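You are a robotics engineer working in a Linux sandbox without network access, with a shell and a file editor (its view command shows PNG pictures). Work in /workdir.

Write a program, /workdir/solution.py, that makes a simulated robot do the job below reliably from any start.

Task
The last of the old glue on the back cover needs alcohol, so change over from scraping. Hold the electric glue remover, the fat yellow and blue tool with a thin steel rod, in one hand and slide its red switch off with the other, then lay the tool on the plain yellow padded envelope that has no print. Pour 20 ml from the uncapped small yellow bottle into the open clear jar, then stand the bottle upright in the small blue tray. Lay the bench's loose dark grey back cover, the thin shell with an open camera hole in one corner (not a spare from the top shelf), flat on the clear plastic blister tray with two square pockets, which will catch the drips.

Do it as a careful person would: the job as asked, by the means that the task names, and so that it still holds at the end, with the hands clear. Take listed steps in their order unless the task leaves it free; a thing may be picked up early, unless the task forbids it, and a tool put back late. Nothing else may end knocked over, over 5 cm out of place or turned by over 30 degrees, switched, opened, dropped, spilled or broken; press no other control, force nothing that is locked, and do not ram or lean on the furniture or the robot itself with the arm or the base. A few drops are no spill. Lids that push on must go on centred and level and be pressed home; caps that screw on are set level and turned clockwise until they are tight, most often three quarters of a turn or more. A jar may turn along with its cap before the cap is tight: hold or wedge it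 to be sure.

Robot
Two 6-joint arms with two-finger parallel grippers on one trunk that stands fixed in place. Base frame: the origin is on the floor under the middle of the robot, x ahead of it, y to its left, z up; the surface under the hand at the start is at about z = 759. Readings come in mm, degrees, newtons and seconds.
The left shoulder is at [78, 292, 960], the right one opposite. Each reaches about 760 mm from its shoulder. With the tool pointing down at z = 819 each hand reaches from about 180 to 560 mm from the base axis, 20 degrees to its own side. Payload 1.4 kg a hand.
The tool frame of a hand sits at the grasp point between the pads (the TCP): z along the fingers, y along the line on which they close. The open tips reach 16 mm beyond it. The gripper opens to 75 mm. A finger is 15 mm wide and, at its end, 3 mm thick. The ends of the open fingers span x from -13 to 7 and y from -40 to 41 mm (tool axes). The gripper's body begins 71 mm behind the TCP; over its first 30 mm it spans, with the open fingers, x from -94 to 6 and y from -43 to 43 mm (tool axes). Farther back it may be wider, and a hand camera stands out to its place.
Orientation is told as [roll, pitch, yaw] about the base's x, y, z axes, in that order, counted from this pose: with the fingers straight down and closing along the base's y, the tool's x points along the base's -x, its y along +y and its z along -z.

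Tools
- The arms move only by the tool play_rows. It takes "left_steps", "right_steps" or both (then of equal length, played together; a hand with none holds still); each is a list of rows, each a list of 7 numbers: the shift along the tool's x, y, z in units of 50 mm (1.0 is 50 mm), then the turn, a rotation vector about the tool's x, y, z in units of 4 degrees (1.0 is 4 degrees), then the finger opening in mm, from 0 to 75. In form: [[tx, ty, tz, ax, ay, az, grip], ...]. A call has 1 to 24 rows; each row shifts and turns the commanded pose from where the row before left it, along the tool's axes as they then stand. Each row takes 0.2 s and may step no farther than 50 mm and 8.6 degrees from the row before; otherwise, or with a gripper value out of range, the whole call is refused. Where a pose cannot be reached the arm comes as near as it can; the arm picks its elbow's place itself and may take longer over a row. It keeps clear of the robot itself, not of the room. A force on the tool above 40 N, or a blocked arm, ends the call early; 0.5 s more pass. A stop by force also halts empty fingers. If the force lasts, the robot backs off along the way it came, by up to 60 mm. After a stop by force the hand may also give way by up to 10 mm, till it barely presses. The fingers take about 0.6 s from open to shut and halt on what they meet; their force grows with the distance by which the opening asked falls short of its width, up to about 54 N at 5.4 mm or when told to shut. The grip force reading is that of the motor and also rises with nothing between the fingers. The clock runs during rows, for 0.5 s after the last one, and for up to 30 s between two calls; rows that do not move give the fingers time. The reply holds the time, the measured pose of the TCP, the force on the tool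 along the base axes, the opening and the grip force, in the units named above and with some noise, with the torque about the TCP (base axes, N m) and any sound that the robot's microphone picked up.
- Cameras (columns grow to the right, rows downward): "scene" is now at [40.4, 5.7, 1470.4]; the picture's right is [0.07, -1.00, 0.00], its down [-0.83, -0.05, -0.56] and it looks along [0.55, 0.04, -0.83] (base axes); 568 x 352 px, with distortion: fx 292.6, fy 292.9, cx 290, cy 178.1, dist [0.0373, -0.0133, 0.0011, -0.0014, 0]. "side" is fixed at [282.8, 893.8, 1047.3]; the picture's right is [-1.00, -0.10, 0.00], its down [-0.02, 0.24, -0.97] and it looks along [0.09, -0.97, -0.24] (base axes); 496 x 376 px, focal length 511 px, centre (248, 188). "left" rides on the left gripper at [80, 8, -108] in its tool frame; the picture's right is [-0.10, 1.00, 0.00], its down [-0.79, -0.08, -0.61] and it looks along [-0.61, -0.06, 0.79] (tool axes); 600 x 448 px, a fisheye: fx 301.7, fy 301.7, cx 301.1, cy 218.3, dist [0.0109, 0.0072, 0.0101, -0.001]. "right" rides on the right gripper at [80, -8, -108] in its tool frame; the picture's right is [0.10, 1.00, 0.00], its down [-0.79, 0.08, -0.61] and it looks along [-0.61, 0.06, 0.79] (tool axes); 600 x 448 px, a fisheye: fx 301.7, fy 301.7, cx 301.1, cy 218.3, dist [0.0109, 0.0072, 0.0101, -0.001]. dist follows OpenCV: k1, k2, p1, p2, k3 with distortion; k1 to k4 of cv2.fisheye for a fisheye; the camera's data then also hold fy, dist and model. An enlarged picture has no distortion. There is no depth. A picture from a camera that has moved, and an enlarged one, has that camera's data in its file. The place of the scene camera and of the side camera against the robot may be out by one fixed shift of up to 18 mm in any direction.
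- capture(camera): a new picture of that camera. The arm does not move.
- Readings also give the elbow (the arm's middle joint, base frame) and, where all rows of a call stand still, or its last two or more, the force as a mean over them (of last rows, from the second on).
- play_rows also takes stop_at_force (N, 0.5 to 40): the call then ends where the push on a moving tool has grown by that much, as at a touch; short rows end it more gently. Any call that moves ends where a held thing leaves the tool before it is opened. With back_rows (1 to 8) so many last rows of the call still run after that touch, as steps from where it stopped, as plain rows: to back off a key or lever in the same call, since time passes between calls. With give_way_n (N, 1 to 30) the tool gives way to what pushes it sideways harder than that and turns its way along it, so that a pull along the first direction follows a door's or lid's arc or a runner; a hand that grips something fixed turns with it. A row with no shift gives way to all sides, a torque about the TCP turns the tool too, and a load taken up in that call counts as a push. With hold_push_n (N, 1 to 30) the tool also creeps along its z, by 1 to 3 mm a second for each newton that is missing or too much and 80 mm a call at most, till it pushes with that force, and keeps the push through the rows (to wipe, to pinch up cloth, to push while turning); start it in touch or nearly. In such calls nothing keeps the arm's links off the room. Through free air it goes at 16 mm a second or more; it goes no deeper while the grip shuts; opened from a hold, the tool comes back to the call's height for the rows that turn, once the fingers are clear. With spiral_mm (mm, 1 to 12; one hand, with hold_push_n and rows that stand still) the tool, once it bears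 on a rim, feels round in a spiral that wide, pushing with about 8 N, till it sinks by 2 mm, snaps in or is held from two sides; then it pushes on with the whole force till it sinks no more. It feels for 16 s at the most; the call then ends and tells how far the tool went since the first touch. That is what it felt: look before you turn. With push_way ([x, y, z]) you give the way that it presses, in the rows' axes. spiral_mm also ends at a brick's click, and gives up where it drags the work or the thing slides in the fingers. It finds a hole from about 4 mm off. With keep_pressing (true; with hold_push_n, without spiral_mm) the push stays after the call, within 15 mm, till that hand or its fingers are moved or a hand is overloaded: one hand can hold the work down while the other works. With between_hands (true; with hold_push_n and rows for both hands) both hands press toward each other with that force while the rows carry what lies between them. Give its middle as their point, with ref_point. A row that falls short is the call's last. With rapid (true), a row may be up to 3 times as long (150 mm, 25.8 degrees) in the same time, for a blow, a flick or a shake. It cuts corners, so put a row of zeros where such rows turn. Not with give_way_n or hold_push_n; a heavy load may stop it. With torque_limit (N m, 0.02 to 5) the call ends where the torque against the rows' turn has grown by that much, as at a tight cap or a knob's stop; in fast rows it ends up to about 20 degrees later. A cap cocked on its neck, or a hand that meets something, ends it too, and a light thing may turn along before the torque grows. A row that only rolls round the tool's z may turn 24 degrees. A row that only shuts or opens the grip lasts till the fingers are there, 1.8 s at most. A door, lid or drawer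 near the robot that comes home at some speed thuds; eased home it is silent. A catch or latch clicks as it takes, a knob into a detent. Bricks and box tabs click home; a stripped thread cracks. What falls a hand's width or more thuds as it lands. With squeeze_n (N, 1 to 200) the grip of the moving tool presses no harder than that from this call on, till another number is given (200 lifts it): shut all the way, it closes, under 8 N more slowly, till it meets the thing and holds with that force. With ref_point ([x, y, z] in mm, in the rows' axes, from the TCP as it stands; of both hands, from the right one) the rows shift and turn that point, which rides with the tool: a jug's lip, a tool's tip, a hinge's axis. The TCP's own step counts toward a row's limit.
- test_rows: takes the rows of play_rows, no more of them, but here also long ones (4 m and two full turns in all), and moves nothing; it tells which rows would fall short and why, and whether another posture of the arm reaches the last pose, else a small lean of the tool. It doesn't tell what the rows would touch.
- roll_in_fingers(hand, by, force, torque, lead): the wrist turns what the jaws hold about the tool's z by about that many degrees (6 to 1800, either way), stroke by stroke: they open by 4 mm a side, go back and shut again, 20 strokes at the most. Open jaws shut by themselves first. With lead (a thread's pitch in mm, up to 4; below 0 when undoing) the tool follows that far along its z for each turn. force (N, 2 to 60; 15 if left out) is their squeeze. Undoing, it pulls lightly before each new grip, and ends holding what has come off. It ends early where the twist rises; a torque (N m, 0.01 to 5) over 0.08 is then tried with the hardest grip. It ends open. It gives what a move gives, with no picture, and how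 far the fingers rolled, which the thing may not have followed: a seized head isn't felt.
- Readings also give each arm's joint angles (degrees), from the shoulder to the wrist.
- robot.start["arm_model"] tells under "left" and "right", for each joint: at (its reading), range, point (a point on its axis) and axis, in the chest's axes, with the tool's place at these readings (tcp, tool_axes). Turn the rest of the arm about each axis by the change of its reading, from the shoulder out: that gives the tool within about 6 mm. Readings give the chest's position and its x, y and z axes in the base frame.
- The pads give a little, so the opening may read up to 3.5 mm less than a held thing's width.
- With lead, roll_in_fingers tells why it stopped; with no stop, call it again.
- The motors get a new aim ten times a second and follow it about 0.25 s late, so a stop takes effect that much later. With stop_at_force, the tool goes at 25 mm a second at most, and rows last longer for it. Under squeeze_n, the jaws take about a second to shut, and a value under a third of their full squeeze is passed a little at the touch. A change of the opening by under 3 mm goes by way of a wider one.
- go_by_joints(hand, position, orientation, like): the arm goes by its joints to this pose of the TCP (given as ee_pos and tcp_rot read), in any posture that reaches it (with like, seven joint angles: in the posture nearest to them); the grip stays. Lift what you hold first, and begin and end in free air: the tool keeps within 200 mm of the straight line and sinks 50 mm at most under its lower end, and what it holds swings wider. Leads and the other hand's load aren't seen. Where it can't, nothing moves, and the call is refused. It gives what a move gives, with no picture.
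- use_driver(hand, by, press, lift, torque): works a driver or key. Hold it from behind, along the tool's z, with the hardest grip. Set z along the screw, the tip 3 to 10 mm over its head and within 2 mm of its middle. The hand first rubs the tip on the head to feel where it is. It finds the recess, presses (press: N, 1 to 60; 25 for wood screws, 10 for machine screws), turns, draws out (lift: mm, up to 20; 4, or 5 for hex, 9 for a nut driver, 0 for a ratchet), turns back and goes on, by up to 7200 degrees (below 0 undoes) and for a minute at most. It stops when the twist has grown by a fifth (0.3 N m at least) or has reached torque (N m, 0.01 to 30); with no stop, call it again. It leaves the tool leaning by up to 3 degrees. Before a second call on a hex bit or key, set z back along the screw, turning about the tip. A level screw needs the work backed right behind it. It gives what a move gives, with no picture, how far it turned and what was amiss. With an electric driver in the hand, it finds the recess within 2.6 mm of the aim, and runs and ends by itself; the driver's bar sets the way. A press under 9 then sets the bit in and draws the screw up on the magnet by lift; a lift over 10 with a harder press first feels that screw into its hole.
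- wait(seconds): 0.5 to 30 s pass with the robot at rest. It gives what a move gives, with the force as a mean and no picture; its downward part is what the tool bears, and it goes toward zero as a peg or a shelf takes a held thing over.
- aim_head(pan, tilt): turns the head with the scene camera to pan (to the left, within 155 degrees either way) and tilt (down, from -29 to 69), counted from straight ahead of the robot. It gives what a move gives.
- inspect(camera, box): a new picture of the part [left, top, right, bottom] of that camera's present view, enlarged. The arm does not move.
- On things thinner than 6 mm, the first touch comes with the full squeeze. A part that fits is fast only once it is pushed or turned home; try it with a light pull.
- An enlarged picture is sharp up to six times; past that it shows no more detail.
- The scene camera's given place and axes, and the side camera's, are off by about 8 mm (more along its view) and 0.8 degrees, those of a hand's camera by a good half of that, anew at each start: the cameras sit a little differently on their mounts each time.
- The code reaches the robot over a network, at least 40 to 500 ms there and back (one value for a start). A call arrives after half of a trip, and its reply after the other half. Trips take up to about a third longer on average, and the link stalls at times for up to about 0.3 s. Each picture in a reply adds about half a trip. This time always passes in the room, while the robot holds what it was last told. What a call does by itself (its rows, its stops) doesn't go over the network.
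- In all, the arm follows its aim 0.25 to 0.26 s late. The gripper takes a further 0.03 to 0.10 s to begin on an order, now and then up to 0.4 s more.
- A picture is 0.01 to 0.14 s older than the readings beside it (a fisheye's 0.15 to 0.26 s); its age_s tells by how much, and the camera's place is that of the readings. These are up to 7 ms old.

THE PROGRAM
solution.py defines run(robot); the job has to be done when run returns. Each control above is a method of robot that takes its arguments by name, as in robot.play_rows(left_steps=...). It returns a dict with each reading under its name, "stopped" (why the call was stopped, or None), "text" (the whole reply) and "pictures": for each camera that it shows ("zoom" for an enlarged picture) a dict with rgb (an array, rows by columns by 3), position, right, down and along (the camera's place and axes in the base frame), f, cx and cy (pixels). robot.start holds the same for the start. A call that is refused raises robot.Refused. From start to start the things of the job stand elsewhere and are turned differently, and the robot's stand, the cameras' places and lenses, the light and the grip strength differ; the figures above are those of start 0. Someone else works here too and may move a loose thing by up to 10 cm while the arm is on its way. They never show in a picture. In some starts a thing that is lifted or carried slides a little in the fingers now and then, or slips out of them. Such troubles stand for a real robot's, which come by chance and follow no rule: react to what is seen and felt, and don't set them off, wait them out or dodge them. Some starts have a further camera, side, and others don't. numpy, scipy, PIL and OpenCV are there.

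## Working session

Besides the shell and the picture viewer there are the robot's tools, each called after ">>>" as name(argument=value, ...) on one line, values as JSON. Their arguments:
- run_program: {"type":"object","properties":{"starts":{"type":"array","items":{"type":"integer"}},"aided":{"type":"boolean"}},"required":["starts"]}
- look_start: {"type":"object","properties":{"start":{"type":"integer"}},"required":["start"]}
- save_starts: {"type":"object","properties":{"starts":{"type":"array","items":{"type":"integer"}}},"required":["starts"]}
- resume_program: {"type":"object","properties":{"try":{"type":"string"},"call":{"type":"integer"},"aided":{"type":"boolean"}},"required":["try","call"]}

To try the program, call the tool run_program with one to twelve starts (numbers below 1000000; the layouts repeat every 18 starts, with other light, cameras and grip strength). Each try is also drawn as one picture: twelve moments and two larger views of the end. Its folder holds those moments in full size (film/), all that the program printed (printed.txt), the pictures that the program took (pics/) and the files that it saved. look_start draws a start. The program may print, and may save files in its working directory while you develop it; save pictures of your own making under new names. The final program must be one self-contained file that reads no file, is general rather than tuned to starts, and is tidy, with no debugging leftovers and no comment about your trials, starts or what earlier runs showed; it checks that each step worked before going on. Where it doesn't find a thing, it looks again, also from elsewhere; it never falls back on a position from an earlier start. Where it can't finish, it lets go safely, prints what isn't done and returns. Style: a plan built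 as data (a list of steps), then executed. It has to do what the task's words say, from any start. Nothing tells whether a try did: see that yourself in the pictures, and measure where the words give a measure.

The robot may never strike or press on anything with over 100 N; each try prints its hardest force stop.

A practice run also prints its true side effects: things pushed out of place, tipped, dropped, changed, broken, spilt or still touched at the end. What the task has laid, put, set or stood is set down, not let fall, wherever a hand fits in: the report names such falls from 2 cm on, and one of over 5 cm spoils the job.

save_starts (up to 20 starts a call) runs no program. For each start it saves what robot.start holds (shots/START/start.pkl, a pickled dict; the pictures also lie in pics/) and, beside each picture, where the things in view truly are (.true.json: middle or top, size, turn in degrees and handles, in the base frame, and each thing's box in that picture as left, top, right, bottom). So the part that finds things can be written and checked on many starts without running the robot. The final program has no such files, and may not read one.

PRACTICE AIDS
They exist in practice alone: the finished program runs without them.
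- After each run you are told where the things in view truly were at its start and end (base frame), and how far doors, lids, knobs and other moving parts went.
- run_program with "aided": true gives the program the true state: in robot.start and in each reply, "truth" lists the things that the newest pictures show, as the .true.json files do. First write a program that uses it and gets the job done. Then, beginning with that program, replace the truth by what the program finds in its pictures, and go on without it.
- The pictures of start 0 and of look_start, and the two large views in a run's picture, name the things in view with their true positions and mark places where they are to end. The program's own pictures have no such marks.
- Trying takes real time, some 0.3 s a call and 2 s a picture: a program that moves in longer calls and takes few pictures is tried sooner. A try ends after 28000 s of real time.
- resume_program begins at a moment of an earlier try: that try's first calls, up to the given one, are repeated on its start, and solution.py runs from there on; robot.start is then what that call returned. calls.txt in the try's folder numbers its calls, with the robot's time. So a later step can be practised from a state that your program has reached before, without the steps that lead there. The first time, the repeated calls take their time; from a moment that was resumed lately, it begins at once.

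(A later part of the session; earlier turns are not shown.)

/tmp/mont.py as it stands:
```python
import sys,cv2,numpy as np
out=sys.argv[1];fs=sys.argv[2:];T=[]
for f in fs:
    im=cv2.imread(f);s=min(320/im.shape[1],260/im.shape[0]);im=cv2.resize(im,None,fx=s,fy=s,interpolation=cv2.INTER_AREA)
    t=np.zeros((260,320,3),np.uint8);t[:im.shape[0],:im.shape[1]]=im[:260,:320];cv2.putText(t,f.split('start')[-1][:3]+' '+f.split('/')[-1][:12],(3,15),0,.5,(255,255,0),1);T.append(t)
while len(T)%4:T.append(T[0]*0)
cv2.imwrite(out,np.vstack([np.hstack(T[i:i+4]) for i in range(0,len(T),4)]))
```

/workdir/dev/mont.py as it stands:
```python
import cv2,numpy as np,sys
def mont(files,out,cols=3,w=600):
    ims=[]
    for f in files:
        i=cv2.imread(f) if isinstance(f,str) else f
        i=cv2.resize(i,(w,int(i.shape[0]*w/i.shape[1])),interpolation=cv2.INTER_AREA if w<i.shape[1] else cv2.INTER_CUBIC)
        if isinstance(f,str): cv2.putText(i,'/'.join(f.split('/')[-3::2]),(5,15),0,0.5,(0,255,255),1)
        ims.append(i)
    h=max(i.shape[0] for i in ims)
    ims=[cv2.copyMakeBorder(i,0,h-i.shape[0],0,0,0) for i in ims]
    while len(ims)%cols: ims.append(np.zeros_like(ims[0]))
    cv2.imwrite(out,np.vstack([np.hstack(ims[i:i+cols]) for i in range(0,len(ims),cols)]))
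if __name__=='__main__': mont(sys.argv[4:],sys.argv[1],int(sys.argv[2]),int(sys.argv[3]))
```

>>> run_program(starts=[150,151,152,153,154,155,156,157,158,159,160,161])

```text
start 150: the program ran to its end; ended at 371 s after 328 calls; force stops 0; side effects: none; picture: runs/049_start150/film.png
truly, at the start (base frame, mm): electric glue remover middle [533.0, 229.0, 772.0], turned -38.0 degrees; glue remover switch middle [532.0, 229.0, 787.0], slid to 6.0 (shut 0.0, open 6.0); wide padded envelope middle [271.0, 395.0, 761.0], turned 140.0 degrees; yellow needle bottle middle [411.0, 56.0, 806.0], turned -106.0 degrees; alcohol jar middle [381.0, 168.0, 791.0], turned -165.0 degrees; screw tray middle [276.0, 153.0, 765.0], turned 55.0 degrees; phone back cover middle [264.0, -231.0, 760.0], turned -29.0 degrees; two-pocket blister tray middle [405.0, -169.0, 763.0], turned 166.0 degrees; charging cable middle [535.0, -299.0, 764.0]; clamping rubber band middle [645.0, -245.0, 766.0]; rubber-banded phone middle [645.0, -245.0, 766.0], turned -24.0 degrees; replacement screen middle [608.0, -157.0, 761.0], turned -29.0 degrees; glue tube cap middle [680.0, -380.0, 773.0], turned -90.0 degrees; charging board middle [602.0, -45.0, 761.0], turned -94.0 degrees; charging plug middle [546.0, 1.0, 767.0], turned -9.0 degrees; glue tube middle [690.0, -117.0, 772.0], turned -66.0 degrees
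truly, at the end (base frame, mm): electric glue remover middle [267.0, 389.0, 774.0], turned 64.0 degrees; wide padded envelope middle [270.0, 396.0, 760.0], turned 140.0 degrees; yellow needle bottle middle [277.0, 154.0, 809.0], turned -87.0 degrees; alcohol jar middle [381.0, 168.0, 791.0], turned -165.0 degrees; screw tray middle [276.0, 153.0, 765.0], turned 55.0 degrees; phone back cover middle [399.0, -171.0, 764.0], turned -15.0 degrees; two-pocket blister tray middle [404.0, -169.0, 761.0], turned 167.0 degrees; glue remover rod middle [301.0, 459.0, 775.0], turned to 560925.4 degrees (shut 0.0, open 360.0); needle cap middle [450.0, 500.0, 783.0], turned -90.0 degrees; jar lid middle [450.0, 600.0, 765.0], turned -90.0 degrees; charging cable middle [535.0, -299.0, 763.0]; microfibre cloth middle [598.0, -655.0, 761.0]
truly, parts that move: glue remover switch slides from 0 (shut) to 6 (open) mm: 6 at the start, -0 to 6 on the way, 0 at the end; screwdriver swivel turns from 0 (shut) to 360 (open) degrees: 0 at the start, 0 to 0 on the way, 0 at the end; glue remover rod turns from 0 (shut) to 360 (open) degrees: 257490 at the start, 257490 to 560925 on the way, 560925 at the end; charging port slides from 0 (shut) to 0 (open) mm: 0 at the start, 0 to 0 on the way, 0 at the end
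Done: 19.4 of 20 ml poured

start 151: the program ran to its end; ended at 442 s after 298 calls; force stops 0; side effects: none; picture: runs/049_start151/film.png
truly, at the start (base frame, mm): electric glue remover middle [633.0, 229.0, 772.0], turned -38.0 degrees; wide padded envelope middle [422.0, 407.0, 761.0], turned -51.0 degrees; yellow needle bottle middle [352.0, 24.0, 806.0], turned -68.0 degrees; alcohol jar middle [516.0, 210.0, 791.0], turned -64.0 degrees; screw tray middle [362.0, 143.0, 765.0], turned 140.0 degrees; phone back cover middle [350.0, -132.0, 760.0], turned -75.0 degrees; two-pocket blister tray middle [503.0, -211.0, 761.0], turned -8.0 degrees; charging cable middle [635.0, -301.0, 762.0]; replacement screen middle [708.0, -157.0, 761.0], turned -29.0 degrees; clamping rubber band middle [745.0, -245.0, 766.0]; rubber-banded phone middle [745.0, -245.0, 766.0], turned -24.0 degrees; glue tube cap middle [780.0, -380.0, 773.0], turned -90.0 degrees; charging plug middle [646.0, 1.0, 767.0], turned -9.0 degrees; glue tube middle [790.0, -117.0, 772.0], turned -66.0 degrees
truly, at the end (base frame, mm): electric glue remover middle [423.0, 405.0, 774.0], turned 39.0 degrees; wide padded envelope middle [423.0, 407.0, 760.0], turned -51.0 degrees; yellow needle bottle middle [362.0, 145.0, 809.0], turned -45.0 degrees; alcohol jar middle [516.0, 210.0, 791.0], turned -64.0 degrees; screw tray middle [362.0, 143.0, 765.0], turned 140.0 degrees; phone back cover middle [509.0, -213.0, 764.0], turned 171.0 degrees; two-pocket blister tray middle [503.0, -211.0, 761.0], turned -8.0 degrees; glue remover rod middle [484.0, 454.0, 775.0], turned to 652136.2 degrees (shut 0.0, open 360.0); needle cap middle [550.0, 500.0, 783.0],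 turned -90.0 degrees; jar lid middle [550.0, 600.0, 765.0], turned -90.0 degrees
truly, parts that move: glue remover switch slides from 0 (shut) to 6 (open) mm: 6 at the start, -0 to 6 on the way, -0 at the end; screwdriver swivel turns from 0 (shut) to 360 (open) degrees: 0 at the start, 0 to 0 on the way, 0 at the end; glue remover rod turns from 0 (shut) to 360 (open) degrees: 285258 at the start, 285258 to 652136 on the way, 652136 at the end; charging port slides from 0 (shut) to 0 (open) mm: -0 at the start, -0 to -0 on the way, -0 at the end
Done: 20.4 of 20 ml poured

start 152: the program ran to its end; ended at 356 s after 316 calls; force stops 0; side effects: none; picture: runs/049_start152/film.png
truly, at the start (base frame, mm): electric glue remover middle [583.0, 179.0, 772.0], turned -38.0 degrees; wide padded envelope middle [354.0, 385.0, 761.0], turned -150.0 degrees; yellow needle bottle middle [437.0, 86.0, 806.0], turned -18.0 degrees; alcohol jar middle [369.0, 188.0, 791.0], turned -173.0 degrees; screw tray middle [356.0, 6.0, 765.0], turned -161.0 degrees; phone back cover middle [284.0, -211.0, 760.0], turned 27.0 degrees; two-pocket blister tray middle [445.0, -180.0, 761.0], turned 176.0 degrees; charging cable middle [585.0, -351.0, 762.0]; replacement screen middle [658.0, -207.0, 761.0], turned -29.0 degrees; clamping rubber band middle [695.0, -295.0, 766.0]; rubber-banded phone middle [695.0, -295.0, 766.0], turned -24.0 degrees; charging plug middle [596.0, -49.0, 767.0], turned -9.0 degrees; charging board middle [652.0, -95.0, 761.0], turned -94.0 degrees; glue tube cap middle [730.0, -430.0, 773.0], turned -90.0 degrees; glue tube middle [740.0, -167.0, 772.0], turned -66.0 degrees; SIM tray middle [691.0, -66.0, 763.0],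 turned -103.0 degrees
truly, at the end (base frame, mm): electric glue remover middle [351.0, 388.0, 774.0], turned -60.0 degrees; wide padded envelope middle [354.0, 385.0, 760.0], turned -150.0 degrees; yellow needle bottle middle [353.0, 13.0, 809.0], turned -14.0 degrees; alcohol jar middle [369.0, 188.0, 791.0], turned -173.0 degrees; screw tray middle [356.0, 6.0, 765.0], turned -161.0 degrees; phone back cover middle [448.0, -185.0, 764.0], turned 175.0 degrees; two-pocket blister tray middle [453.0, -181.0, 761.0], turned 177.0 degrees; glue remover rod middle [390.0, 321.0, 775.0], turned to 511254.4 degrees (shut 0.0, open 360.0); needle cap middle [500.0, 450.0, 783.0], turned -90.0 degrees; jar lid middle [500.0, 550.0, 765.0], turned -90.0 degrees; charging cable middle [585.0, -351.0, 762.0]
truly, parts that move: glue remover switch slides from 0 (shut) to 6 (open) mm: 6 at the start, -0 to 6 on the way, 0 at the end; screwdriver swivel turns from 0 (shut) to 360 (open) degrees: 0 at the start, 0 to 0 on the way, 0 at the end; glue remover rod turns from 0 (shut) to 360 (open) degrees: 257598 at the start, 257598 to 511254 on the way, 511254 at the end; charging port slides from 0 (shut) to 0 (open) mm: -0 at the start, -0 to -0 on the way, -0 at the end
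Done: 19.0 of 20 ml poured

start 153: the program ran to its end; ended at 395 s after 355 calls; force stops 0; side effects: none; picture: runs/049_start153/film.png
truly, at the start (base frame, mm): electric glue remover middle [683.0, 78.0, 772.0], turned -38.0 degrees; wide padded envelope middle [460.0, 213.0, 761.0], turned -100.0 degrees; yellow needle bottle middle [502.0, -18.0, 806.0], turned 50.0 degrees; alcohol jar middle [445.0, 62.0, 791.0], turned 2.0 degrees; screw tray middle [408.0, -36.0, 765.0], turned -106.0 degrees; phone back cover middle [414.0, -352.0, 760.0], turned -43.0 degrees; two-pocket blister tray middle [579.0, -328.0, 761.0], turned -6.0 degrees; needle cap middle [600.0, 350.0, 783.0], turned -90.0 degrees; jar lid middle [600.0, 450.0, 765.0], turned -90.0 degrees
truly, at the end (base frame, mm): electric glue remover middle [461.0, 213.0, 774.0], turned -10.0 degrees; glue remover switch middle [454.0, 214.0, 789.0], slid to 0.0 (shut 0.0, open 6.0); wide padded envelope middle [460.0, 213.0, 760.0], turned -100.0 degrees; yellow needle bottle middle [409.0, -36.0, 809.0], turned 48.0 degrees; alcohol jar middle [445.0, 62.0, 791.0], turned 2.0 degrees; screw tray middle [408.0, -36.0, 765.0], turned -106.0 degrees; phone back cover middle [582.0, -327.0, 767.0], turned 162.0 degrees; two-pocket blister tray middle [583.0, -329.0, 761.0], turned -5.0 degrees; jar lid middle [600.0, 450.0, 765.0], turned -90.0 degrees; needle cap middle [600.0, 350.0, 783.0], turned -90.0 degrees; glue remover rod middle [537.0, 199.0, 775.0], turned to 611696.3 degrees (shut 0.0, open 360.0)
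truly, parts that move: glue remover switch slides from 0 (shut) to 6 (open) mm: 6 at the start, -0 to 6 on the way, 0 at the end; glue remover rod turns from 0 (shut) to 360 (open) degrees: 261318 at the start, 261318 to 611696 on the way, 611696 at the end; screwdriver swivel turns from 0 (shut) to 360 (open) degrees: 0 at the start, 0 to 0 on the way, 0 at the end; charging port slides from 0 (shut) to 0 (open) mm: -0 at the start, -0 to -0 on the way, -0 at the end
Done: 19.2 of 20 ml poured

start 154: the program ran to its end; ended at 408 s after 350 calls; force stops 0; side effects: none; picture: runs/049_start154/film.png
truly, at the start (base frame, mm): electric glue remover middle [633.0, 229.0, 772.0], turned -38.0 degrees; wide padded envelope middle [378.0, 383.0, 761.0], turned 148.0 degrees; yellow needle bottle middle [446.0, 2.0, 806.0], turned 49.0 degrees; alcohol jar middle [502.0, 106.0, 791.0], turned 121.0 degrees; screw tray middle [380.0, 176.0, 765.0], turned 159.0 degrees; phone back cover middle [344.0, -234.0, 760.0], turned 14.0 degrees; two-pocket blister tray middle [486.0, -251.0, 761.0], turned -172.0 degrees; charging cable middle [635.0, -301.0, 762.0]; replacement screen middle [708.0, -157.0, 761.0], turned -29.0 degrees; clamping rubber band middle [745.0, -245.0, 766.0]; rubber-banded phone middle [745.0, -245.0, 766.0], turned -24.0 degrees; glue tube cap middle [780.0, -380.0, 773.0], turned -90.0 degrees; charging plug middle [646.0, 1.0, 767.0], turned -9.0 degrees; needle cap middle [550.0, 500.0, 783.0], turned -90.0 degrees; glue tube middle [790.0, -117.0, 772.0], turned -66.0 degrees
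truly, at the end (base frame, mm): electric glue remover middle [378.0, 379.0, 774.0], turned 58.0 degrees; wide padded envelope middle [378.0, 383.0, 760.0], turned 148.0 degrees; yellow needle bottle middle [365.0, 174.0, 809.0], turned -128.0 degrees; alcohol jar middle [502.0, 106.0, 791.0], turned 121.0 degrees; screw tray middle [378.0, 173.0, 765.0], turned 159.0 degrees; phone back cover middle [487.0, -249.0, 764.0], turned 8.0 degrees; two-pocket blister tray middle [489.0, -250.0, 761.0], turned -172.0 degrees; glue remover rod middle [419.0, 445.0, 775.0], turned to 562312.5 degrees (shut 0.0, open 360.0); needle cap middle [550.0, 500.0, 783.0], turned -90.0 degrees; jar lid middle [550.0, 600.0, 765.0], turned -90.0 degrees
truly, parts that move: glue remover switch slides from 0 (shut) to 6 (open) mm: 6 at the start, -0 to 6 on the way, 0 at the end; screwdriver swivel turns from 0 (shut) to 360 (open) degrees: 0 at the start, 0 to 0 on the way, 0 at the end; glue remover rod turns from 0 (shut) to 360 (open) degrees: 263583 at the start, 263583 to 562312 on the way, 562312 at the end; charging port slides from 0 (shut) to 0 (open) mm: -0 at the start, -0 to -0 on the way, -0 at the end; top pedestal drawer slides from 0 (shut) to 455 (open) mm: 0 at the start, 0 to 0 on the way, 0 at the end
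Done: 18.9 of 20 ml poured

start 155: the program ran to its end; ended at 359 s after 332 calls; force stops 0; side effects: none; picture: runs/049_start155/film.png
truly, at the start (base frame, mm): electric glue remover middle [533.0, 179.0, 772.0], turned -38.0 degrees; glue remover switch middle [532.0, 179.0, 787.0], slid to 6.0 (shut 0.0, open 6.0); wide padded envelope middle [317.0, 347.0, 761.0], turned -63.0 degrees; yellow needle bottle middle [362.0, 11.0, 806.0], turned -30.0 degrees; alcohol jar middle [326.0, 113.0, 791.0], turned 67.0 degrees; screw tray middle [263.0, -18.0, 765.0], turned 91.0 degrees; phone back cover middle [230.0, -274.0, 760.0], turned 7.0 degrees; two-pocket blister tray middle [403.0, -266.0, 761.0], turned -8.0 degrees; charging cable middle [535.0, -351.0, 762.0]; replacement screen middle [608.0, -207.0, 761.0], turned -29.0 degrees; clamping rubber band middle [645.0, -295.0, 766.0]; rubber-banded phone middle [645.0, -295.0, 766.0], turned -24.0 degrees; charging board middle [602.0, -95.0, 761.0], turned -94.0 degrees; charging plug middle [546.0, -49.0, 767.0], turned -9.0 degrees; glue tube cap middle [680.0, -430.0, 773.0], turned -90.0 degrees; needle cap middle [450.0, 450.0, 783.0], turned -90.0 degrees
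truly, at the end (base frame, mm): electric glue remover middle [318.0, 344.0, 774.0], turned 41.0 degrees; wide padded envelope middle [317.0, 349.0, 760.0], turned -63.0 degrees; yellow needle bottle middle [260.0, -18.0, 809.0], turned 1.0 degrees; alcohol jar middle [326.0, 113.0, 791.0], turned 67.0 degrees; screw tray middle [263.0, -18.0, 765.0], turned 91.0 degrees; phone back cover middle [406.0, -272.0, 764.0], turned 171.0 degrees; two-pocket blister tray middle [409.0, -269.0, 761.0], turned -8.0 degrees; glue remover rod middle [376.0, 395.0, 775.0], turned to 548491.5 degrees (shut 0.0, open 360.0); needle cap middle [450.0, 450.0, 783.0], turned -90.0 degrees; jar lid middle [450.0, 550.0, 765.0], turned -90.0 degrees; charging cable middle [536.0, -351.0, 762.0]; solder reel middle [622.0, 600.0, 771.0], turned -90.0 degrees
truly, parts that move: glue remover switch slides from 0 (shut) to 6 (open) mm: 6 at the start, -0 to 6 on the way, -0 at the end; screwdriver swivel turns from 0 (shut) to 360 (open) degrees: 0 at the start, 0 to 0 on the way, 0 at the end; glue remover rod turns from 0 (shut) to 360 (open) degrees: 264445 at the start, 264445 to 548492 on the way, 548492 at the end; charging port slides from 0 (shut) to 0 (open) mm: -0 at the start, -0 to -0 on the way, -0 at the end
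Done: 19.1 of 20 ml poured

start 156: the program ran to its end; ended at 405 s after 303 calls; force stops 0; side effects: none; picture: runs/049_start156/film.png
truly, at the start (base frame, mm): electric glue remover middle [633.0, 179.0, 772.0], turned -38.0 degrees; glue remover switch middle [632.0, 179.0, 787.0], slid to 6.0 (shut 0.0, open 6.0); wide padded envelope middle [359.0, 306.0, 761.0], turned 158.0 degrees; yellow needle bottle middle [417.0, -98.0, 806.0], turned -81.0 degrees; alcohol jar middle [462.0, 87.0, 791.0], turned 127.0 degrees; screw tray middle [362.0, 70.0, 765.0], turned 125.0 degrees; phone back cover middle [336.0, -330.0, 760.0], turned 157.0 degrees; two-pocket blister tray middle [511.0, -265.0, 761.0], turned 176.0 degrees; charging cable middle [636.0, -352.0, 762.0]; replacement screen middle [708.0, -207.0, 761.0], turned -29.0 degrees; clamping rubber band middle [745.0, -295.0, 766.0]; rubber-banded phone middle [745.0, -295.0, 766.0], turned -24.0 degrees; charging plug middle [646.0, -49.0, 767.0], turned -9.0 degrees; charging board middle [702.0, -95.0, 761.0], turned -94.0 degrees; needle cap middle [550.0, 450.0, 783.0], turned -90.0 degrees; jar lid middle [550.0, 550.0, 765.0], turned -90.0 degrees
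truly, at the end (base frame, mm): electric glue remover middle [362.0, 301.0, 774.0], turned 66.0 degrees; glue remover switch middle [360.0, 295.0, 789.0], slid to 0.0 (shut 0.0, open 6.0); wide padded envelope middle [361.0, 306.0, 760.0], turned 158.0 degrees; yellow needle bottle middle [364.0, 71.0, 809.0], turned 95.0 degrees; alcohol jar middle [462.0, 87.0, 791.0], turned 127.0 degrees; screw tray middle [362.0, 70.0, 765.0], turned 125.0 degrees; phone back cover middle [508.0, -265.0, 764.0], turned 175.0 degrees; two-pocket blister tray middle [511.0, -265.0, 761.0], turned 176.0 degrees; glue remover rod middle [394.0, 372.0, 775.0], turned to 604503.4 degrees (shut 0.0, open 360.0); needle cap middle [550.0, 450.0, 783.0], turned -90.0 degrees; jar lid middle [550.0, 550.0, 765.0], turned -90.0 degrees; charging cable middle [636.0, -352.0, 762.0]
truly, parts that move: glue remover switch slides from 0 (shut) to 6 (open) mm: 6 at the start, -0 to 6 on the way, 0 at the end; screwdriver swivel turns from 0 (shut) to 360 (open) degrees: 0 at the start, 0 to 0 on the way, 0 at the end; glue remover rod turns from 0 (shut) to 360 (open) degrees: 279219 at the start, 279219 to 604503 on the way, 604503 at the end; charging port slides from 0 (shut) to 0 (open) mm: -0 at the start, -0 to -0 on the way, -0 at the end; top pedestal drawer slides from 0 (shut) to 455 (open) mm: 0 at the start, 0 to 0 on the way, 0 at the end
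Done: 19.6 of 20 ml poured

start 157: the program ran to its end; ended at 390 s after 301 calls; force stops 0; side effects: none; picture: runs/049_start157/film.png
truly, at the start (base frame, mm): electric glue remover middle [583.0, 229.0, 772.0], turned -38.0 degrees; glue remover switch middle [582.0, 229.0, 787.0], slid to 6.0 (shut 0.0, open 6.0); wide padded envelope middle [318.0, 362.0, 761.0], turned 176.0 degrees; yellow needle bottle middle [400.0, -7.0, 806.0], turned 149.0 degrees; alcohol jar middle [477.0, 115.0, 791.0], turned 137.0 degrees; screw tray middle [271.0, 155.0, 765.0], turned -2.0 degrees; phone back cover middle [298.0, -119.0, 760.0], turned 103.0 degrees; two-pocket blister tray middle [470.0, -223.0, 761.0], turned -159.0 degrees; charging cable middle [587.0, -303.0, 763.0]; replacement screen middle [658.0, -157.0, 761.0], turned -29.0 degrees; clamping rubber band middle [695.0, -245.0, 766.0]; rubber-banded phone middle [695.0, -245.0, 766.0], turned -24.0 degrees; glue tube cap middle [730.0, -380.0, 773.0], turned -90.0 degrees; charging board middle [652.0, -45.0, 761.0], turned -94.0 degrees; charging plug middle [596.0, 1.0, 767.0], turned -9.0 degrees; needle cap middle [500.0, 500.0, 783.0], turned -90.0 degrees
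truly, at the end (base frame, mm): electric glue remover middle [318.0, 358.0, 774.0], turned 86.0 degrees; wide padded envelope middle [318.0, 362.0, 760.0], turned 176.0 degrees; yellow needle bottle middle [273.0, 157.0, 809.0], turned -176.0 degrees; alcohol jar middle [477.0, 115.0, 791.0], turned 137.0 degrees; screw tray middle [271.0, 155.0, 765.0], turned -2.0 degrees; phone back cover middle [467.0, -221.0, 767.0], turned 20.0 degrees; two-pocket blister tray middle [473.0, -220.0, 761.0], turned -159.0 degrees; glue remover rod middle [324.0, 435.0, 775.0], turned to 572787.8 degrees (shut 0.0, open 360.0); needle cap middle [500.0, 500.0, 783.0], turned -90.0 degrees; jar lid middle [500.0, 600.0, 765.0], turned -90.0 degrees; charging cable middle [587.0, -303.0, 763.0]
truly, parts that move: glue remover switch slides from 0 (shut) to 6 (open) mm: 6 at the start, -0 to 6 on the way, 0 at the end; screwdriver swivel turns from 0 (shut) to 360 (open) degrees: 0 at the start, 0 to 0 on the way, 0 at the end; glue remover rod turns from 0 (shut) to 360 (open) degrees: 275661 at the start, 275661 to 572788 on the way, 572788 at the end; charging port slides from 0 (shut) to 0 (open) mm: -0 at the start, -0 to -0 on the way, -0 at the end
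Done: 19.1 of 20 ml poured

start 158: the program ran to its end; ended at 380 s after 312 calls; force stops 0; side effects: none; picture: runs/049_start158/film.png
truly, at the start (base frame, mm): electric glue remover middle [633.0, 229.0, 772.0], turned -38.0 degrees; wide padded envelope middle [364.0, 382.0, 761.0], turned -28.0 degrees; yellow needle bottle middle [455.0, 105.0, 806.0], turned -163.0 degrees; alcohol jar middle [517.0, 227.0, 791.0], turned 53.0 degrees; screw tray middle [398.0, 26.0, 765.0], turned -15.0 degrees; phone back cover middle [350.0, -196.0, 760.0], turned -17.0 degrees; two-pocket blister tray middle [531.0, -205.0, 762.0], turned 65.0 degrees; charging cable middle [636.0, -300.0, 763.0]; replacement screen middle [708.0, -157.0, 761.0], turned -29.0 degrees; rubber-banded phone middle [745.0, -245.0, 766.0], turned -24.0 degrees; glue tube cap middle [780.0, -380.0, 773.0], turned -90.0 degrees; charging plug middle [646.0, 1.0, 767.0], turned -9.0 degrees; charging board middle [702.0, -45.0, 761.0], turned -94.0 degrees; needle cap middle [550.0, 500.0, 783.0], turned -90.0 degrees; glue tube middle [790.0, -117.0, 772.0], turned -66.0 degrees
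truly, at the end (base frame, mm): electric glue remover middle [366.0, 378.0, 774.0], turned 62.0 degrees; wide padded envelope middle [364.0, 382.0, 760.0], turned -28.0 degrees; yellow needle bottle middle [400.0, 27.0, 809.0], turned -169.0 degrees; alcohol jar middle [517.0, 227.0, 791.0], turned 53.0 degrees; screw tray middle [398.0, 26.0, 765.0], turned -15.0 degrees; phone back cover middle [538.0, -200.0, 768.0], turned -126.0 degrees; two-pocket blister tray middle [531.0, -205.0, 762.0], turned 65.0 degrees; glue remover rod middle [403.0, 447.0, 775.0], turned to 544102.4 degrees (shut 0.0, open 360.0); needle cap middle [550.0, 500.0, 783.0], turned -90.0 degrees; jar lid middle [550.0, 600.0, 765.0], turned -90.0 degrees
truly, parts that move: glue remover switch slides from 0 (shut) to 6 (open) mm: 6 at the start, -0 to 6 on the way, 0 at the end; screwdriver swivel turns from 0 (shut) to 360 (open) degrees: 0 at the start, 0 to 0 on the way, 0 at the end; glue remover rod turns from 0 (shut) to 360 (open) degrees: 262558 at the start, 262558 to 544102 on the way, 544102 at the end; charging port slides from 0 (shut) to 0 (open) mm: -0 at the start, -0 to -0 on the way, -0 at the end; glue tube nozzle slides from 0 (shut) to 0 (open) mm: -0 at the start, -0 to -0 on the way, -0 at the end
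Done: 19.1 of 20 ml poured

start 159: the program ran to its end; ended at 326 s after 320 calls; force stops 0; side effects: none; picture: runs/049_start159/film.png
truly, at the start (base frame, mm): electric glue remover middle [583.0, 179.0, 772.0], turned -38.0 degrees; wide padded envelope middle [402.0, 332.0, 761.0], turned 80.0 degrees; yellow needle bottle middle [412.0, -51.0, 806.0], turned 84.0 degrees; alcohol jar middle [381.0, 30.0, 791.0], turned -22.0 degrees; screw tray middle [333.0, -65.0, 765.0], turned 10.0 degrees; phone back cover middle [323.0, -265.0, 760.0], turned -31.0 degrees; two-pocket blister tray middle [470.0, -180.0, 761.0], turned -161.0 degrees; charging cable middle [586.0, -352.0, 763.0]; replacement screen middle [658.0, -207.0, 761.0], turned -29.0 degrees; clamping rubber band middle [695.0, -295.0, 766.0]; rubber-banded phone middle [695.0, -295.0, 766.0], turned -24.0 degrees; charging plug middle [596.0, -49.0, 767.0], turned -9.0 degrees; charging board middle [652.0, -95.0, 761.0], turned -94.0 degrees; glue tube cap middle [730.0, -430.0, 773.0], turned -90.0 degrees; glue tube middle [740.0, -167.0, 772.0], turned -66.0 degrees; SIM tray middle [691.0, -66.0, 763.0], turned -103.0 degrees
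truly, at the end (base frame, mm): electric glue remover middle [404.0, 334.0, 774.0], turned -10.0 degrees; glue remover switch middle [398.0, 335.0, 789.0], slid to 0.0 (shut 0.0, open 6.0); wide padded envelope middle [402.0, 332.0, 760.0], turned 80.0 degrees; yellow needle bottle middle [332.0, -64.0, 809.0], turned 96.0 degrees; alcohol jar middle [381.0, 30.0, 791.0], turned -22.0 degrees; screw tray middle [333.0, -65.0, 765.0], turned 10.0 degrees; phone back cover middle [473.0, -182.0, 767.0], turned 18.0 degrees; two-pocket blister tray middle [476.0, -180.0, 761.0], turned -162.0 degrees; needle cap middle [500.0, 450.0, 783.0], turned -90.0 degrees; jar lid middle [500.0, 550.0, 765.0], turned -90.0 degrees; glue remover rod middle [481.0, 320.0, 775.0], turned to 499282.5 degrees (shut 0.0, open 360.0); charging cable middle [586.0, -352.0, 763.0]
truly, parts that move: glue remover switch slides from 0 (shut) to 6 (open) mm: 6 at the start, -0 to 6 on the way, 0 at the end; screwdriver swivel turns from 0 (shut) to 360 (open) degrees: 0 at the start, 0 to 0 on the way, 0 at the end; glue remover rod turns from 0 (shut) to 360 (open) degrees: 251774 at the start, 251774 to 499282 on the way, 499282 at the end; charging port slides from 0 (shut) to 0 (open) mm: -0 at the start, -0 to -0 on the way, -0 at the end
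Done: 19.4 of 20 ml poured

start 160: the program ran to its end; ended at 433 s after 321 calls; force stops 0; side effects: none; picture: runs/049_start160/film.png
truly, at the start (base frame, mm): electric glue remover middle [583.0, 179.0, 772.0], turned -38.0 degrees; glue remover switch middle [582.0, 179.0, 787.0], slid to 6.0 (shut 0.0, open 6.0); wide padded envelope middle [448.0, 305.0, 761.0], turned 2.0 degrees; yellow needle bottle middle [440.0, -16.0, 806.0], turned 112.0 degrees; alcohol jar middle [408.0, 128.0, 791.0], turned -172.0 degrees; screw tray middle [273.0, -30.0, 765.0], turned -148.0 degrees; phone back cover middle [295.0, -181.0, 760.0], turned -19.0 degrees; two-pocket blister tray middle [435.0, -286.0, 761.0], turned -1.0 degrees; charging cable middle [585.0, -351.0, 762.0]; replacement screen middle [658.0, -207.0, 761.0], turned -29.0 degrees; clamping rubber band middle [695.0, -295.0, 766.0]; rubber-banded phone middle [695.0, -295.0, 766.0], turned -24.0 degrees; charging plug middle [596.0, -49.0, 767.0], turned -9.0 degrees; glue tube cap middle [730.0, -430.0, 773.0], turned -90.0 degrees; glue tube middle [740.0, -167.0, 772.0], turned -66.0 degrees; SIM tray middle [691.0, -66.0, 763.0], turned -103.0 degrees
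truly, at the end (base frame, mm): electric glue remover middle [448.0, 308.0, 774.0], turned -73.0 degrees; glue remover switch middle [446.0, 315.0, 789.0], slid to 0.0 (shut 0.0, open 6.0); wide padded envelope middle [448.0, 305.0, 760.0], turned 2.0 degrees; yellow needle bottle middle [272.0, -31.0, 809.0], turned -74.0 degrees; alcohol jar middle [408.0, 128.0, 791.0], turned -172.0 degrees; screw tray middle [273.0, -30.0, 765.0], turned -148.0 degrees; phone back cover middle [437.0, -285.0, 764.0], turned 177.0 degrees; two-pocket blister tray middle [442.0, -285.0, 761.0], turned -1.0 degrees; needle cap middle [500.0, 450.0, 783.0], turned -90.0 degrees; jar lid middle [500.0, 550.0, 765.0], turned -90.0 degrees; glue remover rod middle [470.0, 234.0, 775.0], turned to 624399.0 degrees (shut 0.0, open 360.0); charging cable middle [585.0, -351.0, 762.0]
truly, parts that move: glue remover switch slides from 0 (shut) to 6 (open) mm: 6 at the start, -0 to 6 on the way, 0 at the end; screwdriver swivel turns from 0 (shut) to 360 (open) degrees: 0 at the start, 0 to 0 on the way, 0 at the end; glue remover rod turns from 0 (shut) to 360 (open) degrees: 284989 at the start, 284989 to 624399 on the way, 624399 at the end; charging port slides from 0 (shut) to 0 (open) mm: -0 at the start, -0 to -0 on the way, -0 at the end
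Done: 18.9 of 20 ml poured

start 161: the program ran to its end; ended at 453 s after 313 calls; force stops 0; side effects: none; picture: runs/049_start161/film.png
truly, at the start (base frame, mm): electric glue remover middle [583.0, 179.0, 772.0], turned -38.0 degrees; wide padded envelope middle [393.0, 240.0, 761.0], turned 178.0 degrees; yellow needle bottle middle [394.0, -47.0, 806.0], turned 77.0 degrees; alcohol jar middle [410.0, 73.0, 791.0], turned -19.0 degrees; screw tray middle [266.0, -105.0, 765.0], turned -82.0 degrees; phone back cover middle [301.0, -302.0, 760.0], turned 2.0 degrees; two-pocket blister tray middle [453.0, -198.0, 761.0], turned -177.0 degrees; charging cable middle [585.0, -351.0, 762.0]; replacement screen middle [658.0, -207.0, 761.0], turned -29.0 degrees; clamping rubber band middle [695.0, -295.0, 766.0]; rubber-banded phone middle [695.0, -295.0, 766.0], turned -24.0 degrees; charging plug middle [596.0, -49.0, 767.0], turned -9.0 degrees; charging board middle [652.0, -95.0, 761.0], turned -94.0 degrees; needle cap middle [500.0, 450.0, 783.0], turned -90.0 degrees; jar lid middle [500.0, 550.0, 765.0], turned -90.0 degrees; glue tube cap middle [730.0, -430.0, 773.0], turned -90.0 degrees
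truly, at the end (base frame, mm): electric glue remover middle [397.0, 244.0, 774.0], turned -92.0 degrees; glue remover switch middle [397.0, 251.0, 789.0], slid to 0.0 (shut 0.0, open 6.0); wide padded envelope middle [396.0, 239.0, 760.0], turned 178.0 degrees; yellow needle bottle middle [262.0, -104.0, 809.0], turned -107.0 degrees; alcohol jar middle [410.0, 73.0, 791.0], turned -19.0 degrees; screw tray middle [266.0, -105.0, 765.0], turned -82.0 degrees; phone back cover middle [451.0, -200.0, 764.0], turned 3.0 degrees; two-pocket blister tray middle [448.0, -199.0, 761.0], turned -176.0 degrees; needle cap middle [500.0, 450.0, 783.0], turned -90.0 degrees; jar lid middle [500.0, 550.0, 765.0], turned -90.0 degrees; glue remover rod middle [395.0, 167.0, 775.0], turned to 625823.1 degrees (shut 0.0, open 360.0); charging cable middle [585.0, -351.0, 762.0]
truly, parts that move: glue remover switch slides from 0 (shut) to 6 (open) mm: 6 at the start, -0 to 6 on the way, 0 at the end; screwdriver swivel turns from 0 (shut) to 360 (open) degrees: 0 at the start, 0 to 0 on the way, 0 at the end; glue remover rod turns from 0 (shut) to 360 (open) degrees: 291998 at the start, 291998 to 625823 on the way, 625823 at the end; charging port slides from 0 (shut) to 0 (open) mm: -0 at the start, -0 to -0 on the way, -0 at the end
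Done: 20.5 of 20 ml poured
```

```bash
cd /workdir/runs; python /tmp/mont.py /tmp/m.png $(for s in 150 151 152 153 154 155 156 157 158 159 160 161; do ls 049_start$s/pics/*.png | tail -1; done); ls 049_start158/film 049_start153/film; python -c "
import cv2;print(cv2.imread('049_start158/film.png').shape)"
```

```text
049_start153/film:
00_0s.png
01_41s.png
02_63s.png
03_83s.png
04_99s.png
05_125s.png
06_150s.png
07_198s.png
08_233s.png
09_276s.png
10_341s.png
11_395s.png

049_start158/film:
00_0s.png
01_41s.png
02_67s.png
03_84s.png
04_102s.png
05_125s.png
06_157s.png
07_186s.png
08_219s.png
09_259s.png
10_323s.png
11_380s.png
(1000, 1280, 3)
```

View /tmp/m.png

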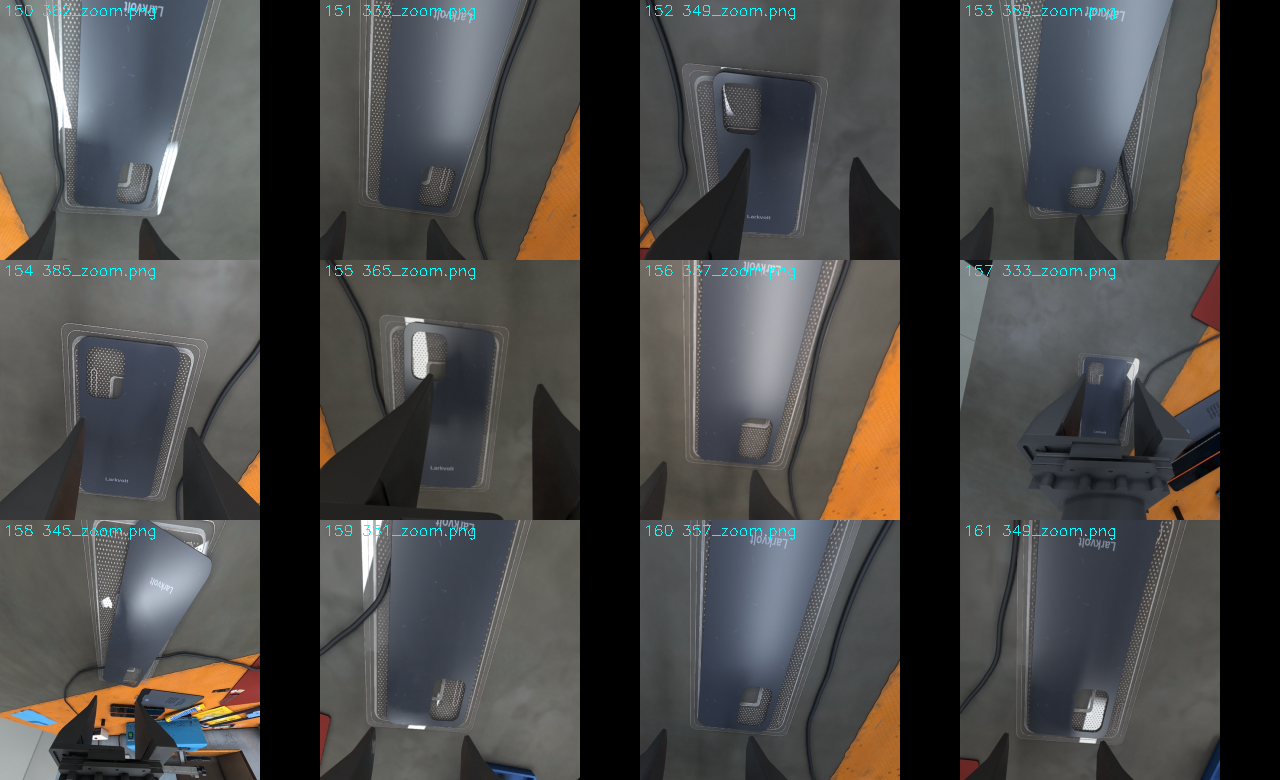

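View /workdir/runs/049_start158/film.png

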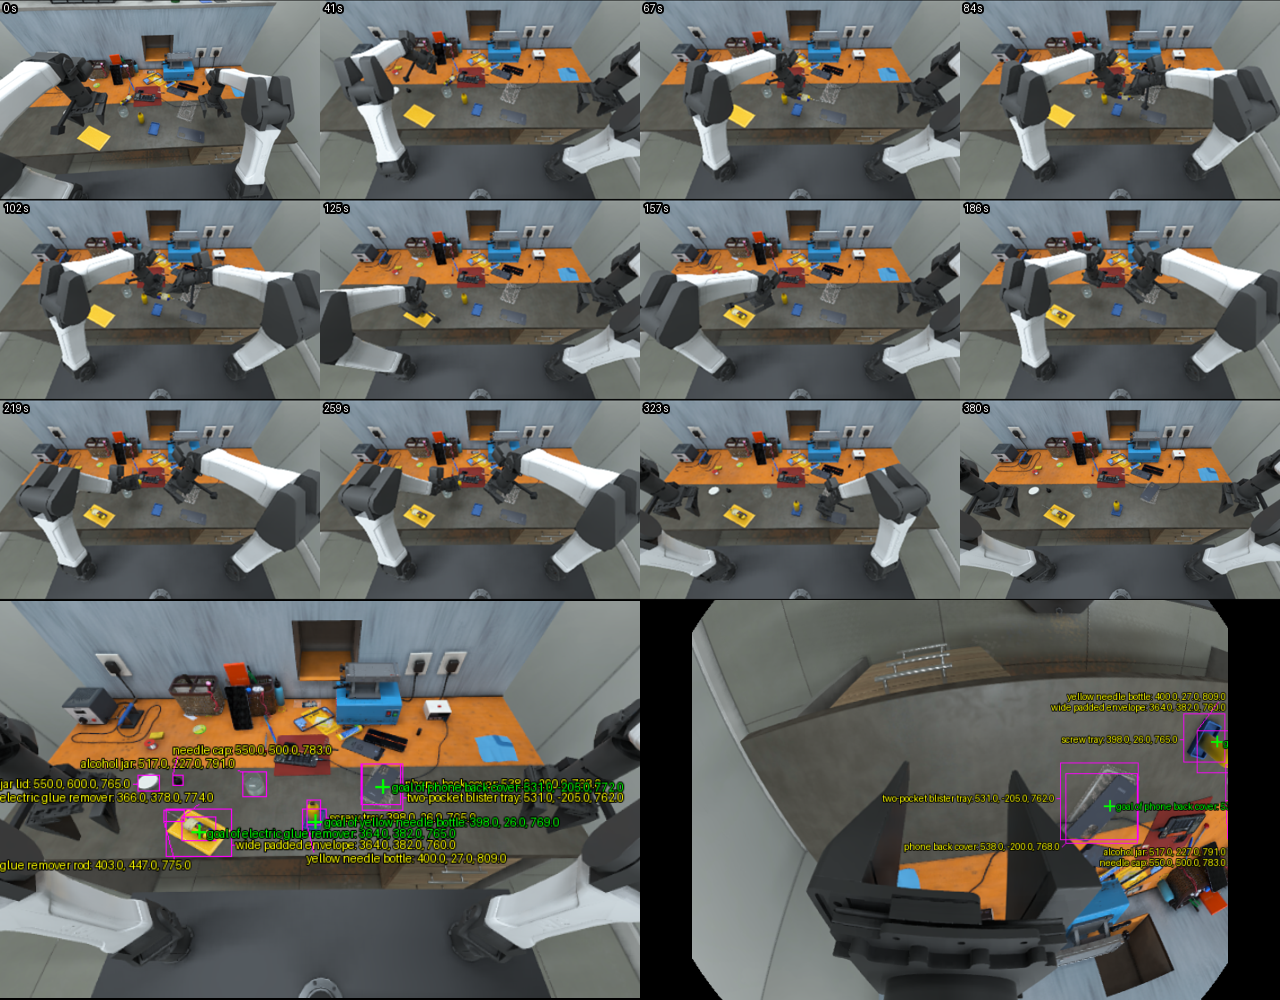

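```bash
cd /workdir; grep -n -i "cable\|lead" solution.py | head; cd runs; python - <<'E'
import cv2,glob,numpy as np
T=[]
for s in (153,157,158,159):
    fs=sorted(glob.glob(f'049_start{s}/pics/*_zoom.png'))
    print(s,[f.split('/')[-1] for f in fs[-14:]])
    im=cv2.imread(fs[-1]);k=600/max(im.shape[:2]);im=cv2.resize(im,None,fx=k,fy=k)
    t=np.zeros((600,600,3),np.uint8);t[:im.shape[0],:im.shape[1]]=im;cv2.putText(t,str(s),(5,20),0,.7,(255,255,0),2);T.append(t)
cv2.imwrite('/tmp/m.png',np.vstack([np.hstack(T[:2]),np.hstack(T[2:])]))
E
```

```text
153 ['331_zoom.png', '336_zoom.png', '339_zoom.png', '342_zoom.png', '353_zoom.png', '355_zoom.png', '358_zoom.png', '361_zoom.png', '362_zoom.png', '364_zoom.png', '365_zoom.png', '383_zoom.png', '388_zoom.png', '389_zoom.png']
157 ['281_zoom.png', '284_zoom.png', '287_zoom.png', '298_zoom.png', '300_zoom.png', '302_zoom.png', '305_zoom.png', '306_zoom.png', '308_zoom.png', '309_zoom.png', '326_zoom.png', '331_zoom.png', '332_zoom.png', '333_zoom.png']
158 ['290_zoom.png', '293_zoom.png', '296_zoom.png', '308_zoom.png', '310_zoom.png', '313_zoom.png', '316_zoom.png', '317_zoom.png', '319_zoom.png', '320_zoom.png', '338_zoom.png', '343_zoom.png', '344_zoom.png', '345_zoom.png']
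159 ['288_zoom.png', '291_zoom.png', '296_zoom.png', '309_zoom.png', '311_zoom.png', '313_zoom.png', '314_zoom.png', '316_zoom.png', '317_zoom.png', '319_zoom.png', '320_zoom.png', '345_zoom.png', '350_zoom.png', '351_zoom.png']
```

View /tmp/m.png

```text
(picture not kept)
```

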